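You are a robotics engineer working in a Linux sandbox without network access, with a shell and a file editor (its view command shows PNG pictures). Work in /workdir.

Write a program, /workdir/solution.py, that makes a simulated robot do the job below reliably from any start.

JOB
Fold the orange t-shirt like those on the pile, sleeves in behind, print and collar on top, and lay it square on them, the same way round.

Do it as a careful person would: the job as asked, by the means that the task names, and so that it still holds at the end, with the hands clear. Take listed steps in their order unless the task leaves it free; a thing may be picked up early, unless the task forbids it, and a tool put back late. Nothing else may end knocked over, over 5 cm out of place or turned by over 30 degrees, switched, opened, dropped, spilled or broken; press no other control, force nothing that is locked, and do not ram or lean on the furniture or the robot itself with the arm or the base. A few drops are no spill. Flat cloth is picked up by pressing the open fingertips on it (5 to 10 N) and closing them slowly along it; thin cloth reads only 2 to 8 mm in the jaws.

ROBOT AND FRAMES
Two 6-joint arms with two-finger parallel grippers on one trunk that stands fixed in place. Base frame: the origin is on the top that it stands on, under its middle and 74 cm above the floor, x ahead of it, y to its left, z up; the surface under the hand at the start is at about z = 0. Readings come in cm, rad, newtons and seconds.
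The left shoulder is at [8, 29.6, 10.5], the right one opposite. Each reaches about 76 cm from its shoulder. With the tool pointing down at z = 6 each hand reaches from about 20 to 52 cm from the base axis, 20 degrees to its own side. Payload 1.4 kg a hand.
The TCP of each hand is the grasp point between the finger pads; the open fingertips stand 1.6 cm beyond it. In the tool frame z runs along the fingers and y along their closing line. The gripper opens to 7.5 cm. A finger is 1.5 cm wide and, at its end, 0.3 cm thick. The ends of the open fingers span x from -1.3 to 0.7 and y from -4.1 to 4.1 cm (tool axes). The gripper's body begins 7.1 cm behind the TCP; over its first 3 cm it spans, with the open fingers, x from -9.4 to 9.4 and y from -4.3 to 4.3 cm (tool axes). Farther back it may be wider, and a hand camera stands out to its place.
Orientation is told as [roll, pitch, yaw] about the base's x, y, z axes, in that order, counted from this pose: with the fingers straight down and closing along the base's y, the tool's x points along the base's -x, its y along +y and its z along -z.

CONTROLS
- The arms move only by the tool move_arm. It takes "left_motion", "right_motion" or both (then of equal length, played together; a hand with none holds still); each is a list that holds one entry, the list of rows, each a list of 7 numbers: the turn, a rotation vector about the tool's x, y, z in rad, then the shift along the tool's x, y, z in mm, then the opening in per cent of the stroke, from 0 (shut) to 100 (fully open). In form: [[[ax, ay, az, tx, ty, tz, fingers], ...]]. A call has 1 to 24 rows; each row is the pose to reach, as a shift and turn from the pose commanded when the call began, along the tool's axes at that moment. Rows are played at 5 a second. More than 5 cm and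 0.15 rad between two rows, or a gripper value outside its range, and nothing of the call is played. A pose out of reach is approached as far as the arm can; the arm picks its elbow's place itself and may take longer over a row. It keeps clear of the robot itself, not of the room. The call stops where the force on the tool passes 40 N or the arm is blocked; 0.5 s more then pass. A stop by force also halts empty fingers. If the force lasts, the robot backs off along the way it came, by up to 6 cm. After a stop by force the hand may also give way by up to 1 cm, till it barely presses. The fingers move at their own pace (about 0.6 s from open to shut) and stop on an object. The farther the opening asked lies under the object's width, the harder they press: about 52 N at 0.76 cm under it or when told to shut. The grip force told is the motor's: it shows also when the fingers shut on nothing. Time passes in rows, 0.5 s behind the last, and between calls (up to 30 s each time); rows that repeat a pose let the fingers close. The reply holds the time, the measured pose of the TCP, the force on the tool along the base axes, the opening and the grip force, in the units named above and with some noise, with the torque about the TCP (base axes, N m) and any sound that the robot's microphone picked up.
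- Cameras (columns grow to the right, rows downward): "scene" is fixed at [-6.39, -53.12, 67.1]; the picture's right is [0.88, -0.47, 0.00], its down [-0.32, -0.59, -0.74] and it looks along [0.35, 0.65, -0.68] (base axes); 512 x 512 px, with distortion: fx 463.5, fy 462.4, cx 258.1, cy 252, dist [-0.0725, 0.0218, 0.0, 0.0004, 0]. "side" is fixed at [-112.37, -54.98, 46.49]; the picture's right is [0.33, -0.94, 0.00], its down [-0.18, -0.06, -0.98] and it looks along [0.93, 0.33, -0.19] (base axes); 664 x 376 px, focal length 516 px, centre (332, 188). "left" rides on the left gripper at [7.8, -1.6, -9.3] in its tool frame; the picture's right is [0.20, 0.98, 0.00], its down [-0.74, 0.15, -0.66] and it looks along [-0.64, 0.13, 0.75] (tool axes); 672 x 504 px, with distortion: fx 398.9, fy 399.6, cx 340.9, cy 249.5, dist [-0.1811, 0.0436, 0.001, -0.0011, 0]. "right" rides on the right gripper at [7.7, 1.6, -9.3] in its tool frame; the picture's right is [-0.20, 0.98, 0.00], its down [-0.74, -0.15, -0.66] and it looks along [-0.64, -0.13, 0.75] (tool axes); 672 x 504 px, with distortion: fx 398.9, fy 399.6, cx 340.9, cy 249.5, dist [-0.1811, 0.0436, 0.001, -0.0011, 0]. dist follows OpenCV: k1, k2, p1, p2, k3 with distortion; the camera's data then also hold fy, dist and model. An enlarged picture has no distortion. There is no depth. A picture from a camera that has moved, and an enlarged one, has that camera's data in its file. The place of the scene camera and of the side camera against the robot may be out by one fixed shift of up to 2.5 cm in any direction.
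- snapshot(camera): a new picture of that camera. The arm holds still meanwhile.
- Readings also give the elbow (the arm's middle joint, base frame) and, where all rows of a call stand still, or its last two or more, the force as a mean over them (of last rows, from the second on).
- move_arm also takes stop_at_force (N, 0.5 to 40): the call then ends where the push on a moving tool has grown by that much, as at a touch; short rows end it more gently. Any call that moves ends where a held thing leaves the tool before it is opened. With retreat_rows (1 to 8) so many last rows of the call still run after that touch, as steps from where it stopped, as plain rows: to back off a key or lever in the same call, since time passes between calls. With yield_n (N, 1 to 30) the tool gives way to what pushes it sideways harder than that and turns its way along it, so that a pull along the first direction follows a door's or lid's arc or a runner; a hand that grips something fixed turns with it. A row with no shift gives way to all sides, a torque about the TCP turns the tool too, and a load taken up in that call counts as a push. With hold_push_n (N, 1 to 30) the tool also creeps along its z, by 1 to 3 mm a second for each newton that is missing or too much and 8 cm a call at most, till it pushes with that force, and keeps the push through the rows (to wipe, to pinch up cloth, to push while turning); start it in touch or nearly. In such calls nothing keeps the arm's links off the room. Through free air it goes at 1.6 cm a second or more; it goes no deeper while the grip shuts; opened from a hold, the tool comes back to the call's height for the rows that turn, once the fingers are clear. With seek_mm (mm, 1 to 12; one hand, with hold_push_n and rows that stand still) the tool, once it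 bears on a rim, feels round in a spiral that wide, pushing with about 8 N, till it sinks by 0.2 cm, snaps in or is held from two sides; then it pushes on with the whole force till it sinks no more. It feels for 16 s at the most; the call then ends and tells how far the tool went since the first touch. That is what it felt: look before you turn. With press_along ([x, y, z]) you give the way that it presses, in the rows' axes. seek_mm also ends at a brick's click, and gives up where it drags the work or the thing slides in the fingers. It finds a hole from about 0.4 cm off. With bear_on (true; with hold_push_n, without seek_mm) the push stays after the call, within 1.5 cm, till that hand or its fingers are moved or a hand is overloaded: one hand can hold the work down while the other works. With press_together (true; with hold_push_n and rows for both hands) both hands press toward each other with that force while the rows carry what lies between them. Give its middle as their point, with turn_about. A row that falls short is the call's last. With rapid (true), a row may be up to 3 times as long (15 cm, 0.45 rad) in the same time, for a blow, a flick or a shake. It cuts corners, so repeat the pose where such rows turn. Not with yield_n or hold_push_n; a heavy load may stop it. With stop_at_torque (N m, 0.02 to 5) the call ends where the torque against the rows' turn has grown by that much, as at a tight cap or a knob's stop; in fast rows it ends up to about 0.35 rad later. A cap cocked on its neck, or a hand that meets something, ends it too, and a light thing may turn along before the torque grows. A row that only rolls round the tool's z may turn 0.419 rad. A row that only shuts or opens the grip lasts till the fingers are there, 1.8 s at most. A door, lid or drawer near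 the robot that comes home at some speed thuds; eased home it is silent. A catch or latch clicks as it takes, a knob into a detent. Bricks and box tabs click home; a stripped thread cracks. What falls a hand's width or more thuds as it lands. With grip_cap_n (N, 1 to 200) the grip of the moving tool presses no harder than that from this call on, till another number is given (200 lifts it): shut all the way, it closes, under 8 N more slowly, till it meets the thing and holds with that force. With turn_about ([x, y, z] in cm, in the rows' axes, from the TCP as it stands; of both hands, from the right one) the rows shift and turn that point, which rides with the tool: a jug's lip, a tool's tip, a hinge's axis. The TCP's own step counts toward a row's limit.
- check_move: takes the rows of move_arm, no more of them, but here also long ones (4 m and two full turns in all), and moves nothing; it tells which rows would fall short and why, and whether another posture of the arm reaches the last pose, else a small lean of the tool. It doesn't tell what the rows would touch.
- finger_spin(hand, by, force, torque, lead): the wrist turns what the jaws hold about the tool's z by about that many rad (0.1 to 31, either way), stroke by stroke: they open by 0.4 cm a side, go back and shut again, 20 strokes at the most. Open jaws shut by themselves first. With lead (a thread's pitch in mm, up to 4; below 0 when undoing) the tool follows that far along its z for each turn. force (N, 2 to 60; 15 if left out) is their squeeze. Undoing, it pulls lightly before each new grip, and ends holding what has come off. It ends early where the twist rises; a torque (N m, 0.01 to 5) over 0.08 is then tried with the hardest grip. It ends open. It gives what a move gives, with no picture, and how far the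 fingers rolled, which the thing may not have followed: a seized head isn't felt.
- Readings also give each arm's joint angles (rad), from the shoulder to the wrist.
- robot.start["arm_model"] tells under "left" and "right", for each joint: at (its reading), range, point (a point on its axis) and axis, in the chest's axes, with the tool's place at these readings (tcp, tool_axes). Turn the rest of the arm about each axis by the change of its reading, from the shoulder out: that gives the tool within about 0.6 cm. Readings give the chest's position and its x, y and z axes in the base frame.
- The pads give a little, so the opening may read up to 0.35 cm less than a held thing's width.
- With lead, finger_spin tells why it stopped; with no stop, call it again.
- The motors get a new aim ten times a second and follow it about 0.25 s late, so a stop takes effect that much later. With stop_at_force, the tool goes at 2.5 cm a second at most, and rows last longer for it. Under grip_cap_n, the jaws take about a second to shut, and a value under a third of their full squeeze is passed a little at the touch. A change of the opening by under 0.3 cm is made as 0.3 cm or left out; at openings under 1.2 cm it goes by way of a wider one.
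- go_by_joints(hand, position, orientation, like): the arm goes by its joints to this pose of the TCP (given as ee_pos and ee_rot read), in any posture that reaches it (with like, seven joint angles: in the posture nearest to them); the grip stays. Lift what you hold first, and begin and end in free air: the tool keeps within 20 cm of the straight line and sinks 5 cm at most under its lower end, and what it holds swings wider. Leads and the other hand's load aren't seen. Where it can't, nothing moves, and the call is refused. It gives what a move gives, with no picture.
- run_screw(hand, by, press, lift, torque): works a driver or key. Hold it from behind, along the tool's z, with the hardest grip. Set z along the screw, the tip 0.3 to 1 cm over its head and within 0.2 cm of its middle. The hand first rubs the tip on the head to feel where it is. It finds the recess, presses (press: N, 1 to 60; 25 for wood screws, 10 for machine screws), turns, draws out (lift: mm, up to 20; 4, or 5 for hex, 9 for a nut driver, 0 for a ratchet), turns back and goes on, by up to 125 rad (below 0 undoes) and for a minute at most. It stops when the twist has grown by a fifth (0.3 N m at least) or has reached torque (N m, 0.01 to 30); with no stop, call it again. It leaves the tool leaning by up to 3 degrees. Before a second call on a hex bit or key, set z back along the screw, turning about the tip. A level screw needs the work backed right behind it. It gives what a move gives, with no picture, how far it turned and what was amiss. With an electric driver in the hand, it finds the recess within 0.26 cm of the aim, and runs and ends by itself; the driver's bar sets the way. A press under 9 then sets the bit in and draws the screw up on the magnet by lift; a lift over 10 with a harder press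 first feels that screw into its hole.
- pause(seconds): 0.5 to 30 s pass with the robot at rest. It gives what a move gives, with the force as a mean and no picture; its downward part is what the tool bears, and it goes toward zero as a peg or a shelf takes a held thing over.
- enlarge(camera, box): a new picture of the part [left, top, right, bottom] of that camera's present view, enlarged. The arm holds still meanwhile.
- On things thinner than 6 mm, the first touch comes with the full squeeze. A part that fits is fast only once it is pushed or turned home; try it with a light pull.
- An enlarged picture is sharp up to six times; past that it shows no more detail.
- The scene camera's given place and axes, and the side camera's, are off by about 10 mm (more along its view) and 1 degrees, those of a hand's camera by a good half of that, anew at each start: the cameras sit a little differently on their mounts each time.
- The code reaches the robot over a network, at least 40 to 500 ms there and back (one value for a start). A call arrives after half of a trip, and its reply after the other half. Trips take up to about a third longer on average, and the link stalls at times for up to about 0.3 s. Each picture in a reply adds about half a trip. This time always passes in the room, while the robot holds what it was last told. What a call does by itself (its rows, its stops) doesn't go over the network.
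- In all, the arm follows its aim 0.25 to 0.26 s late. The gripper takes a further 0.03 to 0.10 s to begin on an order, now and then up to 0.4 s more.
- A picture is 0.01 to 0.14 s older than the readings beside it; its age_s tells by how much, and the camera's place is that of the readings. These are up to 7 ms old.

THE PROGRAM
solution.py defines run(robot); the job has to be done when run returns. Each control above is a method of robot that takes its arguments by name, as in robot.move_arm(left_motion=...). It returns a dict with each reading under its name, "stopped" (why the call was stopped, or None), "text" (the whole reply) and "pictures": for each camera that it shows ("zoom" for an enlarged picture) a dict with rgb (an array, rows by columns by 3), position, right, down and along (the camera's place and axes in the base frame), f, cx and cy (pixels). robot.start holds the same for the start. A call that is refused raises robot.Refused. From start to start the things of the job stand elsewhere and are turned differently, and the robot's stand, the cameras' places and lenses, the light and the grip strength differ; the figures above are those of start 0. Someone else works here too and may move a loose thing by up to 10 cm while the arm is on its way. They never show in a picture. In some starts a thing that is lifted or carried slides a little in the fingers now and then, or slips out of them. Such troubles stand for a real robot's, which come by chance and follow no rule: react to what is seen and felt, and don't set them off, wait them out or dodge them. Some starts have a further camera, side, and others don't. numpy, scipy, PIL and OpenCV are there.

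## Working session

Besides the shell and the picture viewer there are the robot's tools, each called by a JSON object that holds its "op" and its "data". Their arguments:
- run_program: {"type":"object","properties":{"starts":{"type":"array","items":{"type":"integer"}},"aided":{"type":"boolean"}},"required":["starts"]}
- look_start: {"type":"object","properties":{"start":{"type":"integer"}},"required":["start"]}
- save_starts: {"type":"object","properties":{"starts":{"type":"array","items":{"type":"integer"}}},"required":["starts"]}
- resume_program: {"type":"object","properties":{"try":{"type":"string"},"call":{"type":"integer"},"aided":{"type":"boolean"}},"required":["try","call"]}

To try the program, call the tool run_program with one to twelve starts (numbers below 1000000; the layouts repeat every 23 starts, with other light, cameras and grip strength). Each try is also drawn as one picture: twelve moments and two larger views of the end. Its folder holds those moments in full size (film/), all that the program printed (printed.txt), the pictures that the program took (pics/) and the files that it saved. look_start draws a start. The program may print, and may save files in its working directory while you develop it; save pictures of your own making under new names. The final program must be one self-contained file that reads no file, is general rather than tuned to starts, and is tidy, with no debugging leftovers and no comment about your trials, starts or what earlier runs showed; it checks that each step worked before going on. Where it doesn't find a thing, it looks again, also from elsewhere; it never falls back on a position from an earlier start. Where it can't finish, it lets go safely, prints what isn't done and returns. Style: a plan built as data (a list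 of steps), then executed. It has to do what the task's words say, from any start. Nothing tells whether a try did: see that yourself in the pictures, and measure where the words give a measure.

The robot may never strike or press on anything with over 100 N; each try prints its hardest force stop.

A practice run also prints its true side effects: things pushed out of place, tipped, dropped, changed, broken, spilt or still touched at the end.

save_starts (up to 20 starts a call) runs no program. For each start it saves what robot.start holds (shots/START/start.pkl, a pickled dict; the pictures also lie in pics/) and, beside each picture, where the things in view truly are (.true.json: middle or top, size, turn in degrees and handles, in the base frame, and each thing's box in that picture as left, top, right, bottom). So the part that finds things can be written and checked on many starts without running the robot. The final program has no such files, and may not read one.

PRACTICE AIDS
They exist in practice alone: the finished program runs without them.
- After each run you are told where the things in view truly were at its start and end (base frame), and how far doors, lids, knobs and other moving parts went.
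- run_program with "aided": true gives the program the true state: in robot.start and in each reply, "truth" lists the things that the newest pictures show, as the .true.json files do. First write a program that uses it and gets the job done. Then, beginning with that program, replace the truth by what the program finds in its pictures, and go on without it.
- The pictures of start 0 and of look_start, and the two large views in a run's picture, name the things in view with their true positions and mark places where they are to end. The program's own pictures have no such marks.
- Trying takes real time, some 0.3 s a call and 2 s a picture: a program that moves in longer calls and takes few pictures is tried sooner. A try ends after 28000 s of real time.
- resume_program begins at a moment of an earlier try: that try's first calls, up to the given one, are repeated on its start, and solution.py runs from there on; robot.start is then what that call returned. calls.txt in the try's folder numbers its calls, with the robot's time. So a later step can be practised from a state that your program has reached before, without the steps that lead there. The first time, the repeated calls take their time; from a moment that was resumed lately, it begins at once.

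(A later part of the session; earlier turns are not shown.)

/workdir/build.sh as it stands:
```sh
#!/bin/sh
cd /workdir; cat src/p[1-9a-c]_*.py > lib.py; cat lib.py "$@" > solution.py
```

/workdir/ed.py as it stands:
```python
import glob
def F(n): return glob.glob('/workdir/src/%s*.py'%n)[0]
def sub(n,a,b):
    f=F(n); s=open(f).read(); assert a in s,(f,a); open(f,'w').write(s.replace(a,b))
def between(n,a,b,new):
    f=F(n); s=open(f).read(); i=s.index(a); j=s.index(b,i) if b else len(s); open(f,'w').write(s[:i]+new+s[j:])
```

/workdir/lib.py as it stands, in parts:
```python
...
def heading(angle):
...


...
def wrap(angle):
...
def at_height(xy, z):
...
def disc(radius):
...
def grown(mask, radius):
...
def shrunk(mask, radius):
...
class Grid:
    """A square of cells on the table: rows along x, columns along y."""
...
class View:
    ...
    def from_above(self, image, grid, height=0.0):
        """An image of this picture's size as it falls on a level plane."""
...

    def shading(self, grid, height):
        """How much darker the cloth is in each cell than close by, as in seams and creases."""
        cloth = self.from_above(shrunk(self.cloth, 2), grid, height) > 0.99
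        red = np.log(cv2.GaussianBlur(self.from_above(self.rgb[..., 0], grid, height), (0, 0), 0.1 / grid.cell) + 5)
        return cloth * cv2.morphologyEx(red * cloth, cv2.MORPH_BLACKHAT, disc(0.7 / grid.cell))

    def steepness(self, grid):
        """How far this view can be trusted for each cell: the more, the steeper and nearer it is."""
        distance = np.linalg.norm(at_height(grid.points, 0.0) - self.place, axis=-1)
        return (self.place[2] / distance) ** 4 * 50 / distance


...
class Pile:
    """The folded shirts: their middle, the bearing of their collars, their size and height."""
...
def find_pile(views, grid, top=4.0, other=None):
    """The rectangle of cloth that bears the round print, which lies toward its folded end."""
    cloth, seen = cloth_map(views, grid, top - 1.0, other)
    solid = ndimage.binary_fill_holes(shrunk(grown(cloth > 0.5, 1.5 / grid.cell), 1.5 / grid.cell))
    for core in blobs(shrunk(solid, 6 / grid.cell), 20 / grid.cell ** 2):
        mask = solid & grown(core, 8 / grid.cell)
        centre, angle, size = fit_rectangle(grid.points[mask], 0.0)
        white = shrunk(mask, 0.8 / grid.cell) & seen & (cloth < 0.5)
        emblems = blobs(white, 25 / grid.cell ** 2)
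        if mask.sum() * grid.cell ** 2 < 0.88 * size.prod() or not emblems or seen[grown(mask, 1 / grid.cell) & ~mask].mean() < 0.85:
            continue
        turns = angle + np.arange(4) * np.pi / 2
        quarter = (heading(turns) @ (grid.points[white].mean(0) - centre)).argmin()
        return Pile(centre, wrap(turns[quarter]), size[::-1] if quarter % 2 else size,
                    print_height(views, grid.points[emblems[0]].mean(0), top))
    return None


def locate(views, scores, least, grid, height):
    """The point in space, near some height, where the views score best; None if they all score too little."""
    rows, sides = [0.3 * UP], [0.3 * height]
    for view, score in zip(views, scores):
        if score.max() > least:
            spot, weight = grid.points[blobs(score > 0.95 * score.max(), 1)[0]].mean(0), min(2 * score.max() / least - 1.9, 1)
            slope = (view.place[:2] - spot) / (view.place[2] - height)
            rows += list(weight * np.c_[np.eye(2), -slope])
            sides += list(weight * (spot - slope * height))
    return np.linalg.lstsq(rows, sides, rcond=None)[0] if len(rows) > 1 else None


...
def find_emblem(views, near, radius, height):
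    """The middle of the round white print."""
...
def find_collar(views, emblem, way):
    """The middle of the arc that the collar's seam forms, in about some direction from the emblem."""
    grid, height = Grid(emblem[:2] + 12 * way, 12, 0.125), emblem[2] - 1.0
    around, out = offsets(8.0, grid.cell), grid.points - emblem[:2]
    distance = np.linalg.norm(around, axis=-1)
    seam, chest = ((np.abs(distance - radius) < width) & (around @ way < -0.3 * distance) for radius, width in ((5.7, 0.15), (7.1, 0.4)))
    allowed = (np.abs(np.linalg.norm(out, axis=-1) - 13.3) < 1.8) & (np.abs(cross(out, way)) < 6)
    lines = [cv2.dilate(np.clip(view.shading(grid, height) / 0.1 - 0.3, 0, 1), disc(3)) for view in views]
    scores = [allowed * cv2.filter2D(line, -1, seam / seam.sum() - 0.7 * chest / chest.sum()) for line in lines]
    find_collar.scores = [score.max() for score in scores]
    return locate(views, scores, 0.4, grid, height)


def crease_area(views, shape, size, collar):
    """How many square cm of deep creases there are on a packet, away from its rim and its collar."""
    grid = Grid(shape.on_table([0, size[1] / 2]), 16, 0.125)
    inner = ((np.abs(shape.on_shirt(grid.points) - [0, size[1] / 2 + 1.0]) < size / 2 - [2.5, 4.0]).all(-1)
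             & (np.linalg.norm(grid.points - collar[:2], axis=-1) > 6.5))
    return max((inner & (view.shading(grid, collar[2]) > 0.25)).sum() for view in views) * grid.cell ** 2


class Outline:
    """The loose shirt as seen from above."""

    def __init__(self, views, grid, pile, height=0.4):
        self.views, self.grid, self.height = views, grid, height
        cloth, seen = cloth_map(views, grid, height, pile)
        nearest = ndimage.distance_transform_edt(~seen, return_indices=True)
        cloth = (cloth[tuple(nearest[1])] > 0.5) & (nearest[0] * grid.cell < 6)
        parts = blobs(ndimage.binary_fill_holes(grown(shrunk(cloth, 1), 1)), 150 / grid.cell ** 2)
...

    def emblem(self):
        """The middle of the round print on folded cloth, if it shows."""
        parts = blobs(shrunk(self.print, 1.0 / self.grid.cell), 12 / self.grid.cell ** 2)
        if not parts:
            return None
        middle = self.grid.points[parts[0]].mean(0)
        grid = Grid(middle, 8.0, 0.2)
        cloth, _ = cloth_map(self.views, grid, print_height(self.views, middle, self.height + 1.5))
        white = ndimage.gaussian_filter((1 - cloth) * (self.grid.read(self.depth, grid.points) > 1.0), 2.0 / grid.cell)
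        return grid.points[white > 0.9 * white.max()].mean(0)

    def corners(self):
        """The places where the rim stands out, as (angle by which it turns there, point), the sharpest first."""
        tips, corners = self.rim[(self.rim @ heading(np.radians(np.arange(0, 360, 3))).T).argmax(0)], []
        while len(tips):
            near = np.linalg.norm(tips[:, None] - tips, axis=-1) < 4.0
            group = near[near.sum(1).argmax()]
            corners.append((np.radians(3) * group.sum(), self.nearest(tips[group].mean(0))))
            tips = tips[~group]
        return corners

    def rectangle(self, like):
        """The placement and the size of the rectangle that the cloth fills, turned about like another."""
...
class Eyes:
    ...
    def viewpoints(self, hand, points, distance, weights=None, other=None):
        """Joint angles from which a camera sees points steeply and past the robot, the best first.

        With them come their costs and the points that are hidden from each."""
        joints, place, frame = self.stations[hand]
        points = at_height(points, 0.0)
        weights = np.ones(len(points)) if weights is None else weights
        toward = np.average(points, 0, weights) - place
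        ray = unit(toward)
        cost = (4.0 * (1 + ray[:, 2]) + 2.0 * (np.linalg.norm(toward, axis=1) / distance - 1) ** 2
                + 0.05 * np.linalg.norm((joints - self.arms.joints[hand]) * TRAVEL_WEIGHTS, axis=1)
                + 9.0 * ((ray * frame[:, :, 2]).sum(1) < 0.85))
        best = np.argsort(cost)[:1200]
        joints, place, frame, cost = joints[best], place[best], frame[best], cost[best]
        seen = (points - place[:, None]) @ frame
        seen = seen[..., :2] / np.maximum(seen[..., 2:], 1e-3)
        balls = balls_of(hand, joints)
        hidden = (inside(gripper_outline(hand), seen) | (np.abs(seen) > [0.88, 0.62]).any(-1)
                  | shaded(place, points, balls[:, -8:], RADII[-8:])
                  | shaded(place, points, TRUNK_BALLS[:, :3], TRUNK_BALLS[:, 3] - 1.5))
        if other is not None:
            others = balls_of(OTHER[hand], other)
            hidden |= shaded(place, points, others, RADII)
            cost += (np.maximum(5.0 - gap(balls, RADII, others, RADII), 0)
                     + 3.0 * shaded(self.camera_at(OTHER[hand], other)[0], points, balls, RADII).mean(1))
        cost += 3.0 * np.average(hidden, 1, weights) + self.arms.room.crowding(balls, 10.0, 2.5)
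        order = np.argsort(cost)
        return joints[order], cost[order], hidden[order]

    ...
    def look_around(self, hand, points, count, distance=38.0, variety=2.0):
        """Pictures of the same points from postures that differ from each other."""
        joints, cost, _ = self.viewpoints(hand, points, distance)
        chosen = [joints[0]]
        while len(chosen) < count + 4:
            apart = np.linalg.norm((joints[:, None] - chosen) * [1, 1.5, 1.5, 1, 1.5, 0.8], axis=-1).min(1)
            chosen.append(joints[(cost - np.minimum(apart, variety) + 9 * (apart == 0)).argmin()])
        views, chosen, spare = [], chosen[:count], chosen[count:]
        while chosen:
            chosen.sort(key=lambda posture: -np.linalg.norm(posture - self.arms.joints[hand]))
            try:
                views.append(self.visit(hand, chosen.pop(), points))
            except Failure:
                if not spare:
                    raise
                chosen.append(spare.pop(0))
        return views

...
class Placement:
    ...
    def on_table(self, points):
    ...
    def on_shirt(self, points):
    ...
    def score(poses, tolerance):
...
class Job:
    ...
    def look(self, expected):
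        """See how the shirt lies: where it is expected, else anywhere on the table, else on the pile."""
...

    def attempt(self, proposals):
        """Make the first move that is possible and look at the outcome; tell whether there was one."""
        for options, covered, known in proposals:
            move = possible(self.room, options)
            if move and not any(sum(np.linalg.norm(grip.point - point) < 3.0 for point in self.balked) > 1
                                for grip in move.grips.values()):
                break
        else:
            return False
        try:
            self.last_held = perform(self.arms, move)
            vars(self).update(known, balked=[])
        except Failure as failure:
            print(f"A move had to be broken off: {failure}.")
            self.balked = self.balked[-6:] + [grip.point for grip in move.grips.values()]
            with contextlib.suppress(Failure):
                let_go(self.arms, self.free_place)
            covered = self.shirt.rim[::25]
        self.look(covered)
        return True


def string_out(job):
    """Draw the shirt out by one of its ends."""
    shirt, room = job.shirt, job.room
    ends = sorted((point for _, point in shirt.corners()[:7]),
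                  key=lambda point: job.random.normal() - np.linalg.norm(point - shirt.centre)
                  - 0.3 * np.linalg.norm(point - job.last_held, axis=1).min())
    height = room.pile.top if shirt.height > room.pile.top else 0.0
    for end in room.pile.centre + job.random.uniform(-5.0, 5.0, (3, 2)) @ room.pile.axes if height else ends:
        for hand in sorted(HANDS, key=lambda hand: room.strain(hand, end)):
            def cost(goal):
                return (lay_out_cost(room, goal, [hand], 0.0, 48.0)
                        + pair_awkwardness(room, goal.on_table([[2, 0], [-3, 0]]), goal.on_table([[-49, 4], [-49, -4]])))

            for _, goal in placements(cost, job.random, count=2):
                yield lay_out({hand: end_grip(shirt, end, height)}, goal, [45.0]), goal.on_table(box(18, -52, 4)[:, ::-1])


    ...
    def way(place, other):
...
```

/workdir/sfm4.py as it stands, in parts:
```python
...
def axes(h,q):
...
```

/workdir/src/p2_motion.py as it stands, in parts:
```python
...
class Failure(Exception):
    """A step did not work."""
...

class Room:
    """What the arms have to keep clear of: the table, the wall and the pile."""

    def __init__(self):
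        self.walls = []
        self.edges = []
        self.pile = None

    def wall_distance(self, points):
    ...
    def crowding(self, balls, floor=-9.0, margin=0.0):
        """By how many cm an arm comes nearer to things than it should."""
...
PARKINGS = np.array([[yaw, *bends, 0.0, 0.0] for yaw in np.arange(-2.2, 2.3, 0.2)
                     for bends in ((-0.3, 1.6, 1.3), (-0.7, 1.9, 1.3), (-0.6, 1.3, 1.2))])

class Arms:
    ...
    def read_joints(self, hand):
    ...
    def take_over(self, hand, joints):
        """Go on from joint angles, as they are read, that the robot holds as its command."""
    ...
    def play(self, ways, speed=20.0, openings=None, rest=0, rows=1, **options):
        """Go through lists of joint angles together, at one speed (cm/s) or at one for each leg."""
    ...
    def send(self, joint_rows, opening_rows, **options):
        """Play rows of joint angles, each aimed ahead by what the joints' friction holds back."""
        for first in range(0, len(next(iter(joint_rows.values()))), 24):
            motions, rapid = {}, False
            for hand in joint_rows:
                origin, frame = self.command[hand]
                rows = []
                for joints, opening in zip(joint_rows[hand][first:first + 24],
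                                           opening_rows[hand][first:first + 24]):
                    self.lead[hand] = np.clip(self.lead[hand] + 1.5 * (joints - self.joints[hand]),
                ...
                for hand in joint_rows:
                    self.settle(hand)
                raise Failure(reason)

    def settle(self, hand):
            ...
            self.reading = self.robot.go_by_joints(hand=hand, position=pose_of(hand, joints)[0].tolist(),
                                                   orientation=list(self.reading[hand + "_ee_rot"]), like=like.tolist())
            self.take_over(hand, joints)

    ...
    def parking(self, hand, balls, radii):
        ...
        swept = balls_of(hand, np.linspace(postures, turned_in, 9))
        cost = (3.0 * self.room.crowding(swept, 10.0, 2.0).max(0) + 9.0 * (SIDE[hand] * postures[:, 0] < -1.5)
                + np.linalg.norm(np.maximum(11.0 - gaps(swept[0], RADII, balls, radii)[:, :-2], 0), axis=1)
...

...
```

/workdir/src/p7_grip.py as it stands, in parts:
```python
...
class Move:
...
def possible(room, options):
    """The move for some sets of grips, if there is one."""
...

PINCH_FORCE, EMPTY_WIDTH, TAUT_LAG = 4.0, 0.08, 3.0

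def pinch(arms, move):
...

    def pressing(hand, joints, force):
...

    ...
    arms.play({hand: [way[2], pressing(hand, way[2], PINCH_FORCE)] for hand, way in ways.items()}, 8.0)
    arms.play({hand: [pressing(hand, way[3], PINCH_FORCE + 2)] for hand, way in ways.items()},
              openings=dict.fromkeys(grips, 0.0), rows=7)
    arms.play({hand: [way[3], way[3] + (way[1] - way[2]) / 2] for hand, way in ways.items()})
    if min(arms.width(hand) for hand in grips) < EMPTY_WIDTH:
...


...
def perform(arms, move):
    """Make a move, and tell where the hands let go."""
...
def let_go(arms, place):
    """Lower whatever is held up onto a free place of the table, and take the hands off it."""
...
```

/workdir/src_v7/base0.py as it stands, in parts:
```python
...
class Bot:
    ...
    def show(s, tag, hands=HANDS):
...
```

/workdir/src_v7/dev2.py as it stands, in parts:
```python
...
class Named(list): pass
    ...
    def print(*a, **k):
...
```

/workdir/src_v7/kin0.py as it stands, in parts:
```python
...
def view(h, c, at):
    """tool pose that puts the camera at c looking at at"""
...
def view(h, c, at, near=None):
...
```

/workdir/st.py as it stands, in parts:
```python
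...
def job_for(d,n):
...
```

```bash
cd /workdir && grep -h -B1 "held thing" runs/03[78]*/dev.txt | grep "^#" | cut -c1-260; sed -n 1,60p runs/038_start301/brief.txt | cut -c1-220 | tail -32
```

```text
#192 work move real=1054 t=304.8 L2(46.7,28.3,44.6) e(0.1,-4.8,0.2) F(-3.0,-7.2,3.9) w0.42 R2(34.1,-15.6,45.8) e(0.1,2.3,1.4) F(2.0,11.3,-4.8) w0.42
#193 work move real=1070 t=306.4 L22(47.2,32.9,44.6) e(26.5,-1.1,43.0) F(-0.5,-0.7,0.6) w0.38 R22(34.3,-17.8,45.2) e(24.9,-7.9,43.5) F(0.4,-0.6,-0.4) w0.0 stopped in row 1 (right hand): the held thing left the tool; the commanded pose is now the measured one
#195 work go_b real=1079 t=308.0
#335 work move real=2166 t=587.6 L7(24.9,6.8,0.1) e(1.5,-1.3,1.5) F(1.3,5.4,5.4) w0.26 R7(24.7,-35.0,0.1) e(-0.3,-0.5,0.9) F(2.4,-4.5,10.5) w0.0
#336 work move real=2179 t=589.6 L2(25.1,6.9,1.8) e(0.4,-0.3,-0.2) F(0.0,0.1,-0.3) w0.26 R2(24.9,-34.9,1.6) e(0.4,-0.4,-0.3) F(-0.3,0.3,0.4) w0.0 stopped in row 2 (right hand): the held thing left the tool; the commanded pose is now the measured one
#337 work go_b real=2185 t=590.5 stopped (right hand): the held thing left the tool; the commanded pose is now the measured one
#338 work go_b real=2189 t=591.4
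#329 work move real=2123 t=512.8 L11(45.6,32.1,42.6) e(-0.1,0.3,-0.0) F(-4.7,-1.0,-8.3) w0.22 R11(37.8,-6.9,42.9) e(-0.0,0.5,0.3) F(-1.1,0.5,-3.2) w0.0
#330 work move real=2137 t=514.3 L1(47.3,35.4,42.5) e(0.2,0.5,-0.2) F(0.7,-0.8,-1.6) w0.22 R1(37.9,-10.0,42.7) e(0.5,1.0,0.0) F(1.1,0.2,-0.6) w0.0 stopped in row 1 (right hand): the held thing left the tool; the commanded pose is now the measured one
#332 work go_b real=2146 t=515.9
#233 work move real=1378 t=357.2 L1(15.4,1.8,46.0) e(2.2,-2.5,1.3) F(9.5,-6.5,6.2) w0.4 R1(45.7,-32.3,44.2) e(-1.1,2.8,-0.4) F(-10.3,6.1,-7.9) w0.43
#234 work move real=1391 t=358.5 L21(13.0,3.6,45.8) e(-22.5,-17.3,44.2) F(-1.6,-1.3,5.6) w0.0 R21(46.0,-35.4,44.2) e(-19.9,-22.6,42.5) F(-4.5,-1.4,-7.2) w0.43 stopped in row 2 (left hand): the held thing left the tool; the commanded pose is now the measured on
#236 work go_b real=1398 t=360.1
#212 work move real=1121 t=366.9 L10(11.2,6.0,44.5) e(0.7,-1.6,0.4) F(4.6,-1.8,-5.6) w0.36 R10(38.8,-26.1,44.3) e(-0.1,2.0,0.0) F(-3.6,3.9,-2.3) w0.4
#213 work move real=1138 t=368.9 L2(6.5,6.3,44.7) e(-0.5,-1.0,0.3) F(1.7,-0.1,0.0) w0.0 R2(41.9,-32.3,44.5) e(0.8,0.4,-0.0) F(-0.5,0.0,-1.5) w0.4 stopped in row 2 (left hand): the held thing left the tool; the commanded pose is now the measured one
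#215 work go_b real=1178 t=370.5
#243 work move real=1477 t=383.8 R3(22.7,-50.4,4.8) e(-0.1,-0.3,1.4) F(2.0,-3.5,15.3) w4.46
#244 work move real=1519 t=386.6 R7(23.2,-49.9,5.0) e(0.3,0.2,1.8) F(-0.3,-0.3,3.7) w1.29 stopped in row 5 (right hand): the held thing left the tool; the commanded pose is now the measured one
#245 work go_b real=1530 t=387.4
#268 work move real=1598 t=422.0 R3(27.3,-53.0,4.8) e(-0.1,0.0,1.5) F(2.8,-5.0,15.7) w4.44
#269 work move real=1619 t=424.0 R7(27.2,-53.1,4.9) e(-0.2,-0.1,1.9) F(-0.2,0.1,3.5) w2.53 stopped in row 3 (right hand): the held thing left the tool; the commanded pose is now the measured one
#270 work go_b real=1627 t=424.9
#265 work move real=2508 t=534.6 L1(29.8,21.9,41.6) e(0.2,-0.6,0.5) F(3.0,-3.1,4.0) w0.4 R1(48.0,-17.8,41.4) e(-0.8,2.1,0.3) F(-6.7,4.9,-8.3) w0.25
#266 work move real=2529 t=536.6 L1(29.8,23.6,41.7) e(0.3,0.1,0.6) F(0.2,0.4,-0.2) w0.0 R1(49.6,-20.4,41.0) e(0.1,0.5,-0.1) F(-1.5,0.8,-0.9) w0.25 stopped in row 1 (left hand): the held thing left the tool; the commanded pose is now the measured one
#268 work go_b real=2545 t=538.9
   ok is_strip [51.6 11.8] -162 [21.5 45.8]
  > half_fold/fold [51.6 11.8] -162 1 45.82281300601898 cost 1.4 after 1 R[12.  -8.9] L[6.5 8.8]
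   turn/miss/lean -88/-7/20 88/1/28
   widths 0.32 0.32
LOOK 7 @188 t=299 real=1181 cpu=39 area 512 print 48 views 2
   TRUE hem, sleeves [ 1.7 25.8] [-9.7 25.5] [-10.6  16.5] [9.6 9.6] neck [ 1.4 25.4] corners [-12.1   3. ] [-11.7  26.1] [10.4 24.2] [9.1 4.3] top 4.8
   ok is_packet [32.6  6.2] 16 [23.5 21.9]
  > delivery/<lambda> [32.6  6.2] 15 -1 [ 12.1 -48.9] -13 -1 4.0 cost 1.4 after 1 L[46.6 22.1] R[52.2  1.1]
   turn/miss/lean -30/-16/14 -30/-0/29
   widths 0.37 0.67
LOOK 8 @222 t=354 real=1439 cpu=43 area 577 print 24 views 3
   TRUE corners [10.7 10.9] [-12.5   6.6] [ -9.1 -12.2] [ 13.  -11.1] neck [-4.3  8.5] top 8.5 piles ([23.3, -51.9], -107.0) ([23.2, -51.6], -109.0)
LOOK 9 @239 t=377 real=1466 cpu=46 area 571 print 26 views 3
   TRUE hem, sleeves [-53.2 -13. ] [-66.1 -20.1] [-62.7 -28.6] [-40.9 -25.8] neck [-54.5 -15. ] corners [-68.3 -21.1] [-46.5 -12.2] [-39.2 -29.9] [-58.5 -40.9] top 8.5
  > lay_out/string_out [38.2 20.5] 2 -1 cost 0.9 after 0 R[ 22.8 -50.1]
#244 work move real=1519 t=386.6 R7(23.2,-49.9,5.0) e(0.3,0.2,1.8) F(-0.3,-0.3,3.7) w1.29 stopped in row 5 (right hand): the held thing left the tool; the commanded pose is now the measured one
  !! A move had to be broken off: stopped in row 5 (right hand): the held thing left the tool; the commanded pose is now the measured one.
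LOOK 10 @263 t=414 real=1585 cpu=49 area 551 print 16 views 3
   TRUE hem, sleeves [-53.4 -13.1] [-65.9 -20.1] [-62.7 -28.6] [-40.9 -25.8] neck [-54.5 -15.1] corners [-68.3 -21.1] [-46.7 -12.4] [-39.2 -30. ] [-58.4 -40.2] top 8.4
  > lay_out/string_out [38.7 20.3] 1 -1 cost 0.7 after 0 R[ 27.3 -53. ]
#269 work move real=1619 t=424.0 R7(27.2,-53.1,4.9) e(-0.2,-0.1,1.9) F(-0.2,0.1,3.5) w2.53 stopped in row 3 (right hand): the held thing left the tool; the commanded pose is now the measured one
  !! A move had to be broken off: stopped in row 3 (right hand): the held thing left the tool; the commanded pose is now the measured one.
LOOK 11 @288 t=453 real=1675 cpu=52 area 548 print 16 views 3
   TRUE hem, sleeves [-54.  -13.2] [-65.9 -20.1] [-62.7 -28.6] [-40.9 -25.8] neck [-55.1 -15.9] corners [-68.3 -21. ] [-49.  -11.6] [-39.2 -30. ] [-58.4 -40.3] top 8.4
  > lay_out/string_out [37.9 20.6] 182 1 cost 0.9 after 0 R[ 19.2 -49.3]
   widths 0.57
LOOK 12 @305 t=488 real=1919 cpu=55 area 456 print 6 views 4
  > lay_out/string_out [38.4 20.9] 181 1 cost 0.5 after 0 R[29.4 -8.6]
   widths 0.32
LOOK 13 @322 t=517 real=2043 cpu=58 area 688 print 58 views 4
  > lay_out/stretch [ 52.5 -17.3] 96 1 51.0 56.0 cost 0.8 after 0 R[ 35.  -27.2] L[37.8 21.6]
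   widths 0.28 0.32
```

```bash
cd /workdir && export OMP_NUM_THREADS=1 && cat > e41.py <<'EOF'
from ed import *
sub('p2','''class Room:''','''class Slip(Failure):
    """Cloth has slid out from between the fingers."""


class Room:''')
sub('p2','''                raise Failure(reason)''','''                raise Slip(reason) if "left the tool" in reason else Failure(reason)''')
sub('p2','''like=like.tolist())
            self.take_over(hand, joints)''','''like=like.tolist())
            self.take_over(hand, self.read_joints(hand) if self.reading["stopped"] else joints)''')
sub('p2','(-0.6, 1.3, 1.2))])','(-0.3, 1.2, 1.4))])')
sub('p2','''        cost = (3.0 * self.room.crowding(swept, 10.0, 2.0).max(0) + 9.0''','''        crowding = self.room.crowding(swept, 10.0, 2.0).max(0)
        cost = (3.0 * crowding + 99.0 * (crowding > 2.0) + 9.0''')
sub('p7','4.0, 0.08, 3.0','4.0, 0.11, 3.0')
sub('p7','''    arms.play({hand: [pressing(hand, way[3], PINCH_FORCE + 2)] for hand, way in ways.items()},
              openings=dict.fromkeys(grips, 0.0), rows=7)
''','''    for rows in (7, 3, 3):
        with contextlib.suppress(Slip):
            arms.play({hand: [pressing(hand, way[3], PINCH_FORCE + 2)] for hand, way in ways.items()},
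                      openings=dict.fromkeys(grips, 0.0), rows=rows)
            break
''')
between('pa','    def attempt(self, proposals):','def string_out','''    def has_balked_at(self, move):
        return any(sum(np.linalg.norm(grip.point - point) < 3.0 for point in self.balked) > 1
                   for grip in move.grips.values())

    def attempt(self, proposals):
        """Make the first move that is possible and look at the outcome; tell whether there was one."""
        for options, covered, known in proposals:
            move = possible(self.room, options)
            if not move or self.has_balked_at(move):
                continue
            try:
                self.last_held = perform(self.arms, move)
                vars(self).update(known, balked=[])
            except NoWay:
                continue
            except Failure as failure:
                print(f"A move had to be broken off: {failure}.")
                self.balked = self.balked[-6:] + [grip.point for grip in move.grips.values()]
                with contextlib.suppress(Failure):
                    let_go(self.arms, self.free_place)
                covered = self.shirt.rim[::25]
            self.look(covered)
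            return True
        return False


''')
EOF
python e41.py; ./build.sh; python u18.py | cut -c1-60; cat u12.py; python u12.py 038 2>&1 | tail -50
```

```text
038_start106_0.pkl there is no clear way for the arms [('lef
038_start106_2.pkl there is no clear way for the arms [('lef
038_start92_0.pkl there is no clear way for the arms [('left
038_start92_1.pkl there is no clear way for the arms [('left
038_start92_2.pkl there is no clear way for the arms [('left
038_start92_3.pkl there is no clear way for the arms [('left
038_start92_5.pkl there is no clear way for the arms [('left
from st import *
import sys
for r in states(sys.argv[1]):
    if not r['by'] or 'by_side' not in r['by']['name']: continue
    s=outline(r)
    if s.area<1150: continue
    score, side = fit_pattern(s, 0.25 * FREE_WEIGHTS + SLEEVELESS_WEIGHTS)[0]
    ends = side_ends(s, side); shape = Placement(side.origin, side.collar, -side.sense)
    out, up = shape.on_shirt(s.rim).T; f = (out > 3) & (up > 4) & (up < 39)
    if f.sum()<20: continue
    line = np.polyfit(up[f], out[f], 1); folds = np.polyval(line, [0,36]); t=r['truth']; oc=side.on_shirt(np.array(t['own_corners']))
    print(r['d'][9:],r['n'],'a%.0f p%.0f sc%.2f'%(s.area,s.print_area,score),'ends',np.linalg.norm(side.on_shirt(np.array(ends)) - [HEM_CORNER, SLEEVE_END], axis=1),'dev %.1f'%np.abs(out - np.polyval(line, up))[f].max(),'folds',folds,'true hem',np.sort(oc[:2,0]),'sl',np.sort(oc[2:,0]),'n%.1f'%side.on_shirt(np.array(t['neck']))[0],r['next']['name'][:4])
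92 11 a1265 p0 sc0.66 ends [3.4 0.7] dev 0.9 folds [ 8.7 10.2] true hem [-3.6 12.6] sl [ 3.2 25.3] n-0.1 lay_
92 12 a1160 p41 sc0.78 ends [1.7 3.7] dev 0.7 folds [3.4 9.4] true hem [ 2.  15.8] sl [ 2.4 24. ] n-0.6 lay_
92 13 a1364 p0 sc0.72 ends [3.4 0.7] dev 0.4 folds [11.  10.5] true hem [-6.4 13.2] sl [ 3.3 25.1] n0.1 lay_
92 14 a1337 p22 sc0.64 ends [ 0.5 10.9] dev 5.0 folds [10.9 15.3] true hem [-9.  12.4] sl [-18.5   2. ] n6.4 lay_
92 15 a1173 p0 sc0.79 ends [1.7 6.1] dev 1.3 folds [7.9 9.8] true hem [-3.6  9.6] sl [ 3.4 20.7] n1.4 lay_
93 4 a1294 p0 sc0.75 ends [1.5 5.2] dev 0.4 folds [14.6  7.7] true hem [-12.5  10.7] sl [ 7.2 23.5] n3.5 lay_
93 5 a1226 p24 sc0.67 ends [1.4 6.6] dev 0.4 folds [10.2  7.5] true hem [-8.7 11.8] sl [ 7.8 16.9] n1.2 lay_
93 6 a1288 p0 sc0.77 ends [0.3 5.9] dev 0.4 folds [11.9  9. ] true hem [-10.   10.4] sl [ 5.1 21.9] n3.3 side
93 12 a1368 p76 sc0.80 ends [1.3 3.7] dev 1.5 folds [-1.2 19.6] true hem [ 7.8 15.6] sl [-21.8  21.6] n-1.6 lay_
93 13 a1380 p0 sc0.89 ends [1.4 1.1] dev 0.5 folds [11.5 11.2] true hem [-3.5 15.2] sl [ 2.1 25.7] n-0.1 -
95 6 a1374 p0 sc0.89 ends [1.2 1.2] dev 0.3 folds [10.4 11.7] true hem [-7.1 14.3] sl [-4.4 23.2] n-1.5 side
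97 4 a1317 p69 sc0.55 ends [2.2 9.3] dev 8.7 folds [ 7.4 19.6] true hem [-5.   5.8] sl [-23.   17.3] n-5.0 lay_
97 13 a1380 p0 sc0.75 ends [1.  2.8] dev 0.2 folds [15.2 10.3] true hem [-11.9  15.7] sl [ 1.9 26. ] n0.5 lay_
97 14 a1342 p0 sc0.73 ends [1.9 2.1] dev 0.4 folds [14.  10.2] true hem [-10.2  14.8] sl [ 2.  25.9] n0.4 lay_
97 15 a1284 p25 sc0.88 ends [0.2 2.3] dev 0.9 folds [9.3 9.2] true hem [-0.1 14.4] sl [ 4.9 24.1] n-1.5 lay_
97 16 a1308 p0 sc0.87 ends [0.5 2.8] dev 0.4 folds [10.9  9.9] true hem [-5.3 13. ] sl [ 2.6 23.5] n-0.0 -
98 5 a1197 p67 sc0.60 ends [2.3 7.3] dev 0.6 folds [10.5  8.1] true hem [-10.2  10.5] sl [ 3.7 19.6] n1.3 lay_
98 6 a1184 p0 sc0.80 ends [1.4 5.6] dev 2.1 folds [10.6  7.5] true hem [-10.4   8.8] sl [ 5.4 19.6] n1.4 lay_
98 7 a1155 p72 sc0.61 ends [1. 8.] dev 0.7 folds [10.3  7.3] true hem [-10.4   8.4] sl [ 5.1 17.5] n0.5 lay_
98 8 a1189 p0 sc0.79 ends [1.3 5.7] dev 1.9 folds [10.4  7.8] true hem [-10.8   6.6] sl [ 4.8 19.8] n2.1 lay_
101 5 a1371 p52 sc0.81 ends [1.9 1.2] dev 0.4 folds [12.  11.8] true hem [-8.  15.6] sl [ 2.8 25.9] n-0.8 lay_
101 6 a1523 p0 sc0.87 ends [0.1 3.4] dev 0.2 folds [16.8 13.2] true hem [-15.2  16.4] sl [-0.4 22.2] n1.7 lay_
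101 10 a1442 p0 sc0.89 ends [1.5 1.2] dev 0.5 folds [13.3 12.8] true hem [-9.8 15.2] sl [-0.1 25.4] n0.7 lay_
101 11 a1413 p49 sc0.88 ends [0.7 1.7] dev 0.4 folds [10.4 12.5] true hem [-2.8 17. ] sl [ 2.1 25.2] n-0.4 lay_
101 12 a1427 p0 sc0.87 ends [0.7 2.1] dev 0.6 folds [11.  12.4] true hem [-4.6 13.9] sl [ 0.8 24.6] n0.5 side
102 5 a1275 p0 sc0.82 ends [2.  1.8] dev 0.5 folds [10.8  9.2] true hem [-5.4 14.1] sl [ 3.6 25.4] n0.3 lay_
102 6 a1357 p32 sc0.86 ends [0.1 3.6] dev 0.6 folds [11.5 10.9] true hem [-2.3 16.3] sl [ 4.4 25.1] n-0.1 lay_
102 7 a1396 p0 sc0.91 ends [0.6 1.9] dev 0.5 folds [13.3 10.8] true hem [-6.1 15.5] sl [ 4.1 25.7] n1.2 lay_
102 8 a1404 p38 sc0.87 ends [0.2 3.6] dev 0.7 folds [13.2 11.5] true hem [-5.1 14.9] sl [ 3.9 24.4] n-0.3 lay_
102 9 a1365 p0 sc0.88 ends [0.3 3.8] dev 0.7 folds [12.8 10.5] true hem [-6.2 14.8] sl [ 3.4 23.5] n1.1 lay_
102 10 a1366 p42 sc0.85 ends [0.1 6. ] dev 0.6 folds [13.  11.3] true hem [-6.2 14.6] sl [ 3.  20.3] n-0.8 lay_
102 11 a1316 p0 sc0.84 ends [0.6 7.5] dev 0.6 folds [13.3 10.1] true hem [-7.4 13.3] sl [ 3.5 18.1] n1.7 lay_
102 12 a1295 p43 sc0.83 ends [0.3 6.7] dev 0.5 folds [12.8  9.7] true hem [-6.7 12.9] sl [ 5.  20.5] n-0.1 lay_
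102 14 a1252 p54 sc0.71 ends [2.9 8.5] dev 0.6 folds [11.5 10.1] true hem [-8.3 13.3] sl [ 2.9 16.7] n0.0 lay_
102 15 a1254 p0 sc0.80 ends [0.6 7.2] dev 0.6 folds [13.6  9. ] true hem [-10.6  10.6] sl [ 5.6 18. ] n3.1 lay_
102 16 a1182 p44 sc0.67 ends [0.8 7.9] dev 0.6 folds [12.2  8.4] true hem [-8.6 10.4] sl [ 6.1 13. ] n1.4 lay_
102 17 a1217 p0 sc0.77 ends [0.8 7.9] dev 1.9 folds [13.   8.8] true hem [-10.2   7.9] sl [ 6.4 19.5] n3.4 -
106 8 a1342 p0 sc0.80 ends [1.9 1.1] dev 0.2 folds [11.5 10.8] true hem [-10.9  14. ] sl [ 2.5 24.8] n0.1 lay_
106 9 a1319 p36 sc0.90 ends [1.4 1.8] dev 0.8 folds [ 8.5 11.2] true hem [-1.7 16.2] sl [ 3.6 24.9] n-0.6 lay_
106 10 a1405 p0 sc0.89 ends [0.3 2. ] dev 0.3 folds [11.1 12. ] true hem [-4.9 15.5] sl [ 2.1 24.5] n0.0 side
106 18 a1398 p0 sc0.82 ends [1.7 1.9] dev 0.5 folds [11.2 13.4] true hem [-10.   13.3] sl [ 1.1 25. ] n-2.0 lay_
106 19 a1389 p79 sc0.91 ends [0.9 2.6] dev 0.3 folds [ 8.4 13.1] true hem [-1.1 16.5] sl [-1.6 23.5] n-0.4 -
108 5 a1437 p0 sc0.56 ends [1.6 3.6] dev 10.8 folds [ 7.9 21.8] true hem [-7.5 19.4] sl [-27.   16.1] n-6.8 lay_
108 6 a1265 p87 sc0.68 ends [0.8 0.6] dev 0.8 folds [-4.8 17.4] true hem [ 9.7 13.3] sl [-17.7  23.8] n-2.0 lay_
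108 7 a1322 p0 sc0.88 ends [1.1 1.5] dev 0.4 folds [10.3  9.7] true hem [-7.5 12.9] sl [ 3.1 24.8] n0.2 side
113 9 a1350 p48 sc0.85 ends [0.6 1.7] dev 0.2 folds [ 9.  11.8] true hem [-3.2 13.6] sl [ 2.2 25. ] n-1.1 lay_
113 10 a1337 p0 sc0.91 ends [0.5 2.3] dev 0.4 folds [ 9.9 10.9] true hem [-1.9 14.6] sl [ 3.3 24.5] n0.6 side
301 4 a1258 p0 sc0.92 ends [1.2 0.5] dev 0.7 folds [9.8 8.1] true hem [-0.5 17.3] sl [ 6.  26.8] n1.1 side
301 16 a1545 p74 sc0.92 ends [0.9 0.4] dev 0.6 folds [17.5 14.4] true hem [-13.   17.7] sl [-5.8 27.7] n1.8 lay_
301 17 a1314 p0 sc0.89 ends [0.7 1.8] dev 0.7 folds [10.6  9.4] true hem [-2.3 18.1] sl [ 6.6 26.1] n0.8 -
```

```bash
cd /workdir && export OMP_NUM_THREADS=1 && python u17.py >/dev/null; python u18.py | cut -c1-40; for d in 93 95 101 106 108 113 301; do echo $d; grep -h "ok is_\|TRUE hem\|side_fold\|half_fold" runs/038_start$d/brief.txt | cut -c1-175 | head -9; done; python u15.py
```

```text
038_start106_0.pkl 1 [('left', array([-1
038_start106_2.pkl 1 [('left', array([-0
038_start92_0.pkl 1 [('left', array([-1.
038_start92_1.pkl 1 [('left', array([-0.
038_start92_2.pkl 1 [('left', array([-0.
038_start92_3.pkl 1 [('left', array([-1.
038_start92_5.pkl 1 [('left', array([-0.
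93
   ok is_half_open [29.5 38.7] -107 [11.9  9. ]
  > side_fold/fold [29.5 38.7] -107 1 cost 0.2 after 1 L[43.6 32. ] R[40.5  1.7]
   ok is_strip [28.9 39.3] -104 [20.4 47. ]
  > half_fold/fold [28.9 39.3] -103 1 47.01768449211462 cost 2.2 after 1 R[25.3 -6.8] L[11.  -2.4]
   TRUE hem, sleeves [ 9.6 24.7] [-11.2  24.5] [-2.8 13.1] [4.6 9.4] neck [-1.5 27.1] corners [9.2 3.3] [-10.7   3.7] [-11.2  24.5] [10.8 24.5] top 4.9
   ok is_half_open [21.8 -4.9] 80 [11.5 11.2]
95
   ok is_half_open [11.6 20.4] -69 [10.4 11.7]
  > side_fold/fold [11.6 20.4] -69 1 cost 0.4 after 1 L[26.  24.5] R[47.2 -3.6]
   ok is_strip [12.7 20.8] -73 [22.1 46.8]
   ok is_strip [59.1  0.6] -159 [22.1 46.4]
  > half_fold/fold [59.1  0.6] -159 1 46.39035043046231 cost 1.2 after 1 R[ 22.2 -24.5] L[13.2 -6.2]
   TRUE hem, sleeves [ 5.1 24. ] [-4.7 22.9] [-8.  15.2] [ 7.6 12.3] neck [-0.7 24.2] corners [-10.6  24.1] [ 9.9 24.8] [12.1  3.2] [-9.7  2.3] top 4.1
101
   ok is_half_open [20.4  9.5] -76 [11.  12.4]
  > side_fold/fold [20.4  9.5] -75 1 cost 0.2 after 1 L[35.5 11. ] R[ 52.2 -18.5]
   ok is_strip [19.7 10.4] -76 [21.4 46.9]
   ok is_strip [53.4 -8.6] -181 [22.5 46.7]
   ok is_strip [54.  -8.1] -191 [22.5 46.3]
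  > half_fold/fold [54.  -8.1] -190 1 46.27480918552002 cost 1.1 after 1 R[ 7.9 -9.7] L[13.6 10. ]
   TRUE hem, sleeves [ 8.4 24.5] [-10.1  26.3] [-3.4 13.6] [ 4.9 15.9] neck [-1.3 24.2] corners [-10.8  25.9] [13.2 24.6] [10.9  2.4] [-11.6   3.7] top 4.1
   ok is_packet [33.  -4.8] -7 [23.3 22.8]
106
   ok is_half_open [15.  16.6] -70 [11.1 12. ]
  > side_fold/fold [15.  16.6] -70 1 cost 0.3 after 1 L[30.2 20. ] R[49.5 -8.1]
   ok is_strip [15.3 17.1] -72 [21.9 46.8]
   ok is_strip [53.7 -6.7] -185 [21.6 46.7]
  > half_fold/fold [53.7 -6.7] -185 1 46.71870172623119 cost 1.2 after 1 R[  8.1 -12.1] L[10.7  7.8]
   TRUE hem, sleeves [ 3.9 24.5] [-7.4 24. ] [-6.6 13. ] [ 8.6 13.1] neck [ 0.4 24.5] corners [-11.5  24.2] [11.1 24.9] [11.9  2.5] [-10.4   1.8] top 3.9
108
   ok is_half_open [ 59.5 -17.1] 131 [10.3  9.7]
  > side_fold/fold [ 59.5 -17.1] 131 1 cost 0.2 after 1 R[ 45.7 -24.9] L[17.3 -8.2]
   ok is_strip [ 60.6 -17.3] 135 [21.7 47.3]
   ok is_strip [ 55.1 -11.5] 164 [21.7 47.4]
  > half_fold/fold [ 55.1 -11.5] 163 1 47.355635212673384 cost 1.5 after 1 R[ 8.4 -8. ] L[14.6 10.9]
   TRUE hem, sleeves [ 6.5 26.8] [-5.5 24.7] [-9.6 13.7] [11.2 12.8] neck [ 2.6 25.3] corners [-9.6 24.7] [12.2 26.8] [12.9  4.1] [-9.   3.3] top 4.8
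113
   ok is_half_open [28.9 39.9] -103 [ 9.9 10.9]
  > side_fold/fold [28.9 39.9] -102 1 cost 0.3 after 1 L[43.3 34.4] R[45.2  1.1]
   ok is_strip [29.8 40.6] -103 [20.9 46.7]
  > half_fold/fold [29.8 40.6] -103 1 46.69926448433735 cost 2.0 after 1 R[28.2 -5.5] L[10.5 -1.1]
   TRUE hem, sleeves [ 2.6 23.2] [-8.2 24. ] [-4.4 14. ] [ 4.7 12.8] neck [-1.3 25.7] corners [10.   2.5] [-11.7   4. ] [-11.2  24.8] [10.9 23.6] top 4.0
301
   ok is_half_open [33.5 23. ] -119 [9.8 8.1]
  > side_fold/fold [33.5 23. ] -119 1 cost 0.2 after 1 L[45.8 14.6] R[ 39.1 -20.5]
   ok is_strip [34.2 22.8] -117 [21.2 46.9]
   ok is_strip [51.6 11.8] -162 [21.5 45.8]
  > half_fold/fold [51.6 11.8] -162 1 45.82281300601898 cost 1.4 after 1 R[12.  -8.9] L[6.5 8.8]
   TRUE hem, sleeves [ 1.7 25.8] [-9.7 25.5] [-10.6  16.5] [9.6 9.6] neck [ 1.4 25.4] corners [-12.1   3. ] [-11.7  26.1] [10.4 24.2] [9.1 4.3] top 4.8
   ok is_packet [32.6  6.2] 16 [23.5 21.9]
   TRUE hem, sleeves [-53.2 -13. ] [-66.1 -20.1] [-62.7 -28.6] [-40.9 -25.8] neck [-54.5 -15. ] corners [-68.3 -21.1] [-46.5 -12.2] [-39.2 -29.9] [-58.5 -40.9] top 8.5
   TRUE hem, sleeves [-53.4 -13.1] [-65.9 -20.1] [-62.7 -28.6] [-40.9 -25.8] neck [-54.5 -15.1] corners [-68.3 -21.1] [-46.7 -12.4] [-39.2 -30. ] [-58.4 -40.2] top 8.4
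93 8 emb [2.2 6.3] 2.6 sc [6.3 7.4] col [ 1.5 20.5] 1.2 crease 0.3 neck [ 0.5 23.5] size [23.  22.6] [22.4 23.4] [22.1 22.8] true [20.8 20.8] [-0.2 -0.9]
95 9 emb [-0.4  6.6] 2.6 sc [8.8 7.8 5.9 7.1] col [-0.4 21. ] 1.0 crease 0.0 neck [-0.6 20.9] size [23.5 21.9] [23.2 22.5] [22.9 22.1] true [21.1 21.7] [ 0.1 -0.8]
101 16 emb [-0.   7.3] 2.6 sc [5.2 6.5] col [-1.7 20.9] 1.6 crease 0.0 neck [-2.2 22.2] size [23.3 22.8] [23.2 22.8] [22.8 22.3] true [23.3 22.2] [0.3 0.9]
106 13 emb [0.8 7.4] 2.5 sc [7.3 8.1] col [ 1.  21.2] 1.7 crease 0.0 neck [ 0.4 22.7] size [23.6 22.4] [23.7 22.6] [23.2 22.3] true [22.4 22.4] [-0.2  0.4]
108 10 emb [1.5 5.7] 2.5 sc [4.9 5.5] col [ 2.7 20.2] 0.5 crease 1.0 neck [ 3.7 22.6] size [25.2 22.1] [25.1 22.1] [24.5 21.8] true [21.9 22. ] [1.7 1.1]
113 12 emb [1.  8.4] 2.6 sc [7.5 6.6] col [-0.  22.8] 1.6 crease 0.0 neck [-0.7 23.1] size [23.3 23. ] [23.1 22.8] [22.8 22.1] true [21.9 20.9] [ 0.1 -0.4]
301 7 emb [1.8 6.1] 2.0 sc [7.6 7.8] col [ 2.9 19.9] 1.4 crease 0.0 neck [ 1.7 22.3] size [23.5 21.9] [23.4 21.6] [22.7 21.2] true [21.6 21.5] [-1.1  0.4]
69 13 emb [1.6 8.6] 2.3 sc [7.8 8. ] col [ 0.6 22.5] 1.6 crease 1.5 neck [ 0.4 23.3] size [24.8 22.7] [24.7 22.6] [24.5 22.2] true [23.1 21.4] [-0.2  0.6]
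69 14 emb [1.8 8.5] 2.5 sc [8.5 8.5] col [ 0.8 22.5] 1.4 crease 0.0 neck [ 0.2 23.6] size [24.2 23.1] [24.1 23.1] [23.6 22.7] true [22.4 21.5] [-0.3  0.7]
79 7 emb [1.3 8.3] 2.0 sc [5.6 8.9 8.7 9.1] col [ 0.5 21.9] 1.4 crease 0.3 neck [ 0.2 22.5] size [24.5 23.2] [24.2 22.9] [23.9 22.5] true [22.8 21.5] [ 0.6 -0.1]
278 9 emb [0.8 8.9] 2.2 sc [8.5 4.8] col [ 3.3 22. ] 1.4 crease 0.2 neck [ 3.9 24.1] size [27.  23.5] [26.9 23.2] [26.5 22.7] true [23.3 20.6] [-0.4 -0.7]
70 10 emb [0.5 9.2] 2.6 sc [3.6 5.7] col [ 2.7 22.1] 1.6 crease 8.1 neck [-1.7 15.4] size [23.4 21.4] [23.3 21.4] [22.9 20.8] true [22.3 20.2] [0.4 0.6]
```

```bash
cd /workdir && export OMP_NUM_THREADS=1 && cat > e42.py <<'EOF'
from ed import *
between('p3','    def shading(','    def steepness','''    def shading(self, grid, height, radius):
        """How much darker the cloth is in each cell than within a radius, as in seams and creases."""
        cloth = self.from_above(shrunk(self.cloth, 2), grid, height) > 0.99
        red = np.log(cv2.GaussianBlur(self.from_above(self.rgb[..., 0], grid, height), (0, 0), 0.1 / grid.cell) + 5)
        return cloth * cv2.morphologyEx(red * cloth, cv2.MORPH_BLACKHAT, disc(radius / grid.cell))

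''')
sub('p5','view.shading(grid, height) / 0.1','view.shading(grid, height, 0.7) / 0.1')
sub('p5','    find_collar.scores = [score.max() for score in scores]\n','')
between('p5','        white = shrunk(mask, 0.8','def locate','''        if mask.sum() * grid.cell ** 2 < 0.88 * size.prod() or seen[grown(mask, 1 / grid.cell) & ~mask].mean() < 0.85:
            continue
        emblem = find_emblem(views, centre, 7.0, top)
        if emblem is not None:
            turns = angle + np.arange(4) * np.pi / 2
            quarter = (heading(turns) @ (emblem[:2] - centre)).argmin()
            return Pile(centre, wrap(turns[quarter]), size[::-1] if quarter % 2 else size, emblem[2])
    return None


''')
between('p5','def crease_area','class Outline','''def find_marks(views, shape, height):
    """The emblem and the collar of a packet that lies about on some axes, if both show."""
    emblem = find_emblem(views, shape.on_table([0, 7.0]), 7.0, height)
    collar = None if emblem is None else find_collar(views, emblem, shape.axes[1])
    return None if collar is None else np.array([emblem, collar])


def crease_area(views, shape, size, collar):
    """How many square cm of deep creases there are on a packet, away from its rim and its collar."""
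    grid = Grid(shape.on_table([0, size[1] / 2]), 16, 0.125)
    inner = ((np.abs(shape.on_shirt(grid.points) - [0, size[1] / 2 + 0.5]) < size / 2 - [2.0, 3.0]).all(-1)
             & (np.linalg.norm(grid.points - collar[:2], axis=-1) > 6.5))
    return max((inner & (view.shading(grid, collar[2], 1.25) > 0.3)).sum() for view in views) * grid.cell ** 2


''')
between('p5','    def emblem(self):','    def corners','''    def rim_at(self, heights):
        """The rim as it would be if it lay at other heights."""
        place = np.mean([view.place for view in self.views], 0)
        return self.rim + np.multiply.outer((np.array(heights) - self.height) / (place[2] - self.height), place[:2] - self.rim)

''')
sub('p5','''        points = at_height(points, 0.0)
        weights''','''        points = np.pad(points, ((0, 0), (0, 3 - points.shape[1])))
        weights''')
between('p5','        joints, cost, _ = self.viewpoints(hand, points, distance)','        while chosen:','''        joints, cost, hidden = self.viewpoints(hand, points, distance)
        picks = [0]
        while len(picks) < count + 4:
            apart = np.linalg.norm((joints[:, None] - joints[picks]) * [1, 1.5, 1.5, 1, 1.5, 0.8], axis=-1).min(1)
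            hidden_again = (hidden * hidden[picks].mean(0)).mean(1)
            picks.append((cost + 8.0 * hidden_again - np.minimum(apart, variety) + 9 * (apart == 0)).argmin())
        views, chosen, spare = [], list(joints[picks[:count]]), list(joints[picks[count:]])
''')
EOF
python e42.py; ./build.sh; cat > u15.py <<'EOF'
from st import *
import mont,sys
I=[]
L=[('038_start93',8),('038_start95',9),('038_start101',16),('038_start106',13),('038_start108',10),('038_start113',12),('038_start301',7),('037_start69',13),('037_start69',14),('037_start79',7),('037_start278',9),('037_start70',10)]
for d,n in L:
    job=job_for(d,n); s=job.shirt; sh,size=s.rectangle(job.shape); m=find_marks(s.views,sh,s.height+1.3)
    if m is None: print(d,n,'no marks'); continue
    beyond = np.abs(sh.on_shirt(s.rim) - [0, size[1] / 2]) - size / 2
    print(d[9:],n,*(sh.on_shirt(m)-[[0,0],[0,size[1]]]),m[:,2],'crease',np.array([crease_area([v],sh,size,m[1]) for v in s.views]),'size',size,'fill %.2f beyond %.1f'%(s.area/size.prod(),beyond.max()))
EOF
python u15.py; rm -f v/m.png; python mont.py v/m.png 4 0.9 runs/038_start93/top08.png runs/038_start95/top09.png runs/038_start101/top16.png runs/038_start106/top13.png runs/038_start108/top10.png runs/038_start113/top12.png runs/038_start301/top07.png runs/037_start69/top13.png runs/037_start69/top14.png runs/037_start79/top07.png runs/037_start278/top09.png runs/038_start301/top08.png
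```

```text
93 8 [2.2 6.3] [ 1.5 -2.1] [2.6 1.2] crease [0.5 0.4] size [23.  22.6] fill 0.95 beyond 1.8
95 9 [-2.1  6.5] [-0.5 -0.6] [6.1 1.8] crease [0.  0.  0.2 0.2] size [23.5 21.9] fill 0.98 beyond 1.3
101 16 [-0.   7.2] [-1.8 -1.9] [2.6 1.5] crease [0. 0.] size [23.3 22.8] fill 1.00 beyond 0.7
106 13 [0.8 7.4] [ 1.  -1.1] [2.6 1.7] crease [0. 0.] size [23.6 22.4] fill 0.96 beyond 0.9
108 10 [1.6 5.7] [ 2.7 -1.9] [2.5 0.5] crease [3.  4.7] size [25.2 22.1] fill 0.98 beyond 1.2
113 12 [0.9 8.4] [-0.  -0.3] [2.6 1.6] crease [0.2 0.1] size [23.3 23. ] fill 1.00 beyond 1.3
301 7 [1.7 6.1] [ 2.9 -2. ] [2.1 1.4] crease [0. 0.] size [23.5 21.9] fill 0.99 beyond 1.2
69 13 [1.6 8.6] [ 0.6 -0.2] [2.2 1.6] crease [2.7 1.1] size [24.8 22.7] fill 0.99 beyond 1.2
69 14 [1.7 8.5] [ 0.8 -0.6] [2.5 1.4] crease [0. 0.] size [24.2 23.1] fill 0.99 beyond 0.9
79 7 [1.2 8.3] [ 0.5 -1.3] [2.1 1.4] crease [0.  0.2 0.5 1.2] size [24.5 23.2] fill 0.96 beyond 1.1
278 9 [0.8 8.9] [ 3.3 -1.5] [2.2 1.3] crease [1.  0.9] size [27.  23.5] fill 0.94 beyond 1.5
70 10 [0.4 9.3] [2.7 0.7] [2.6 1.6] crease [ 7.9 13.1] size [23.4 21.4] fill 1.00 beyond 0.8
```

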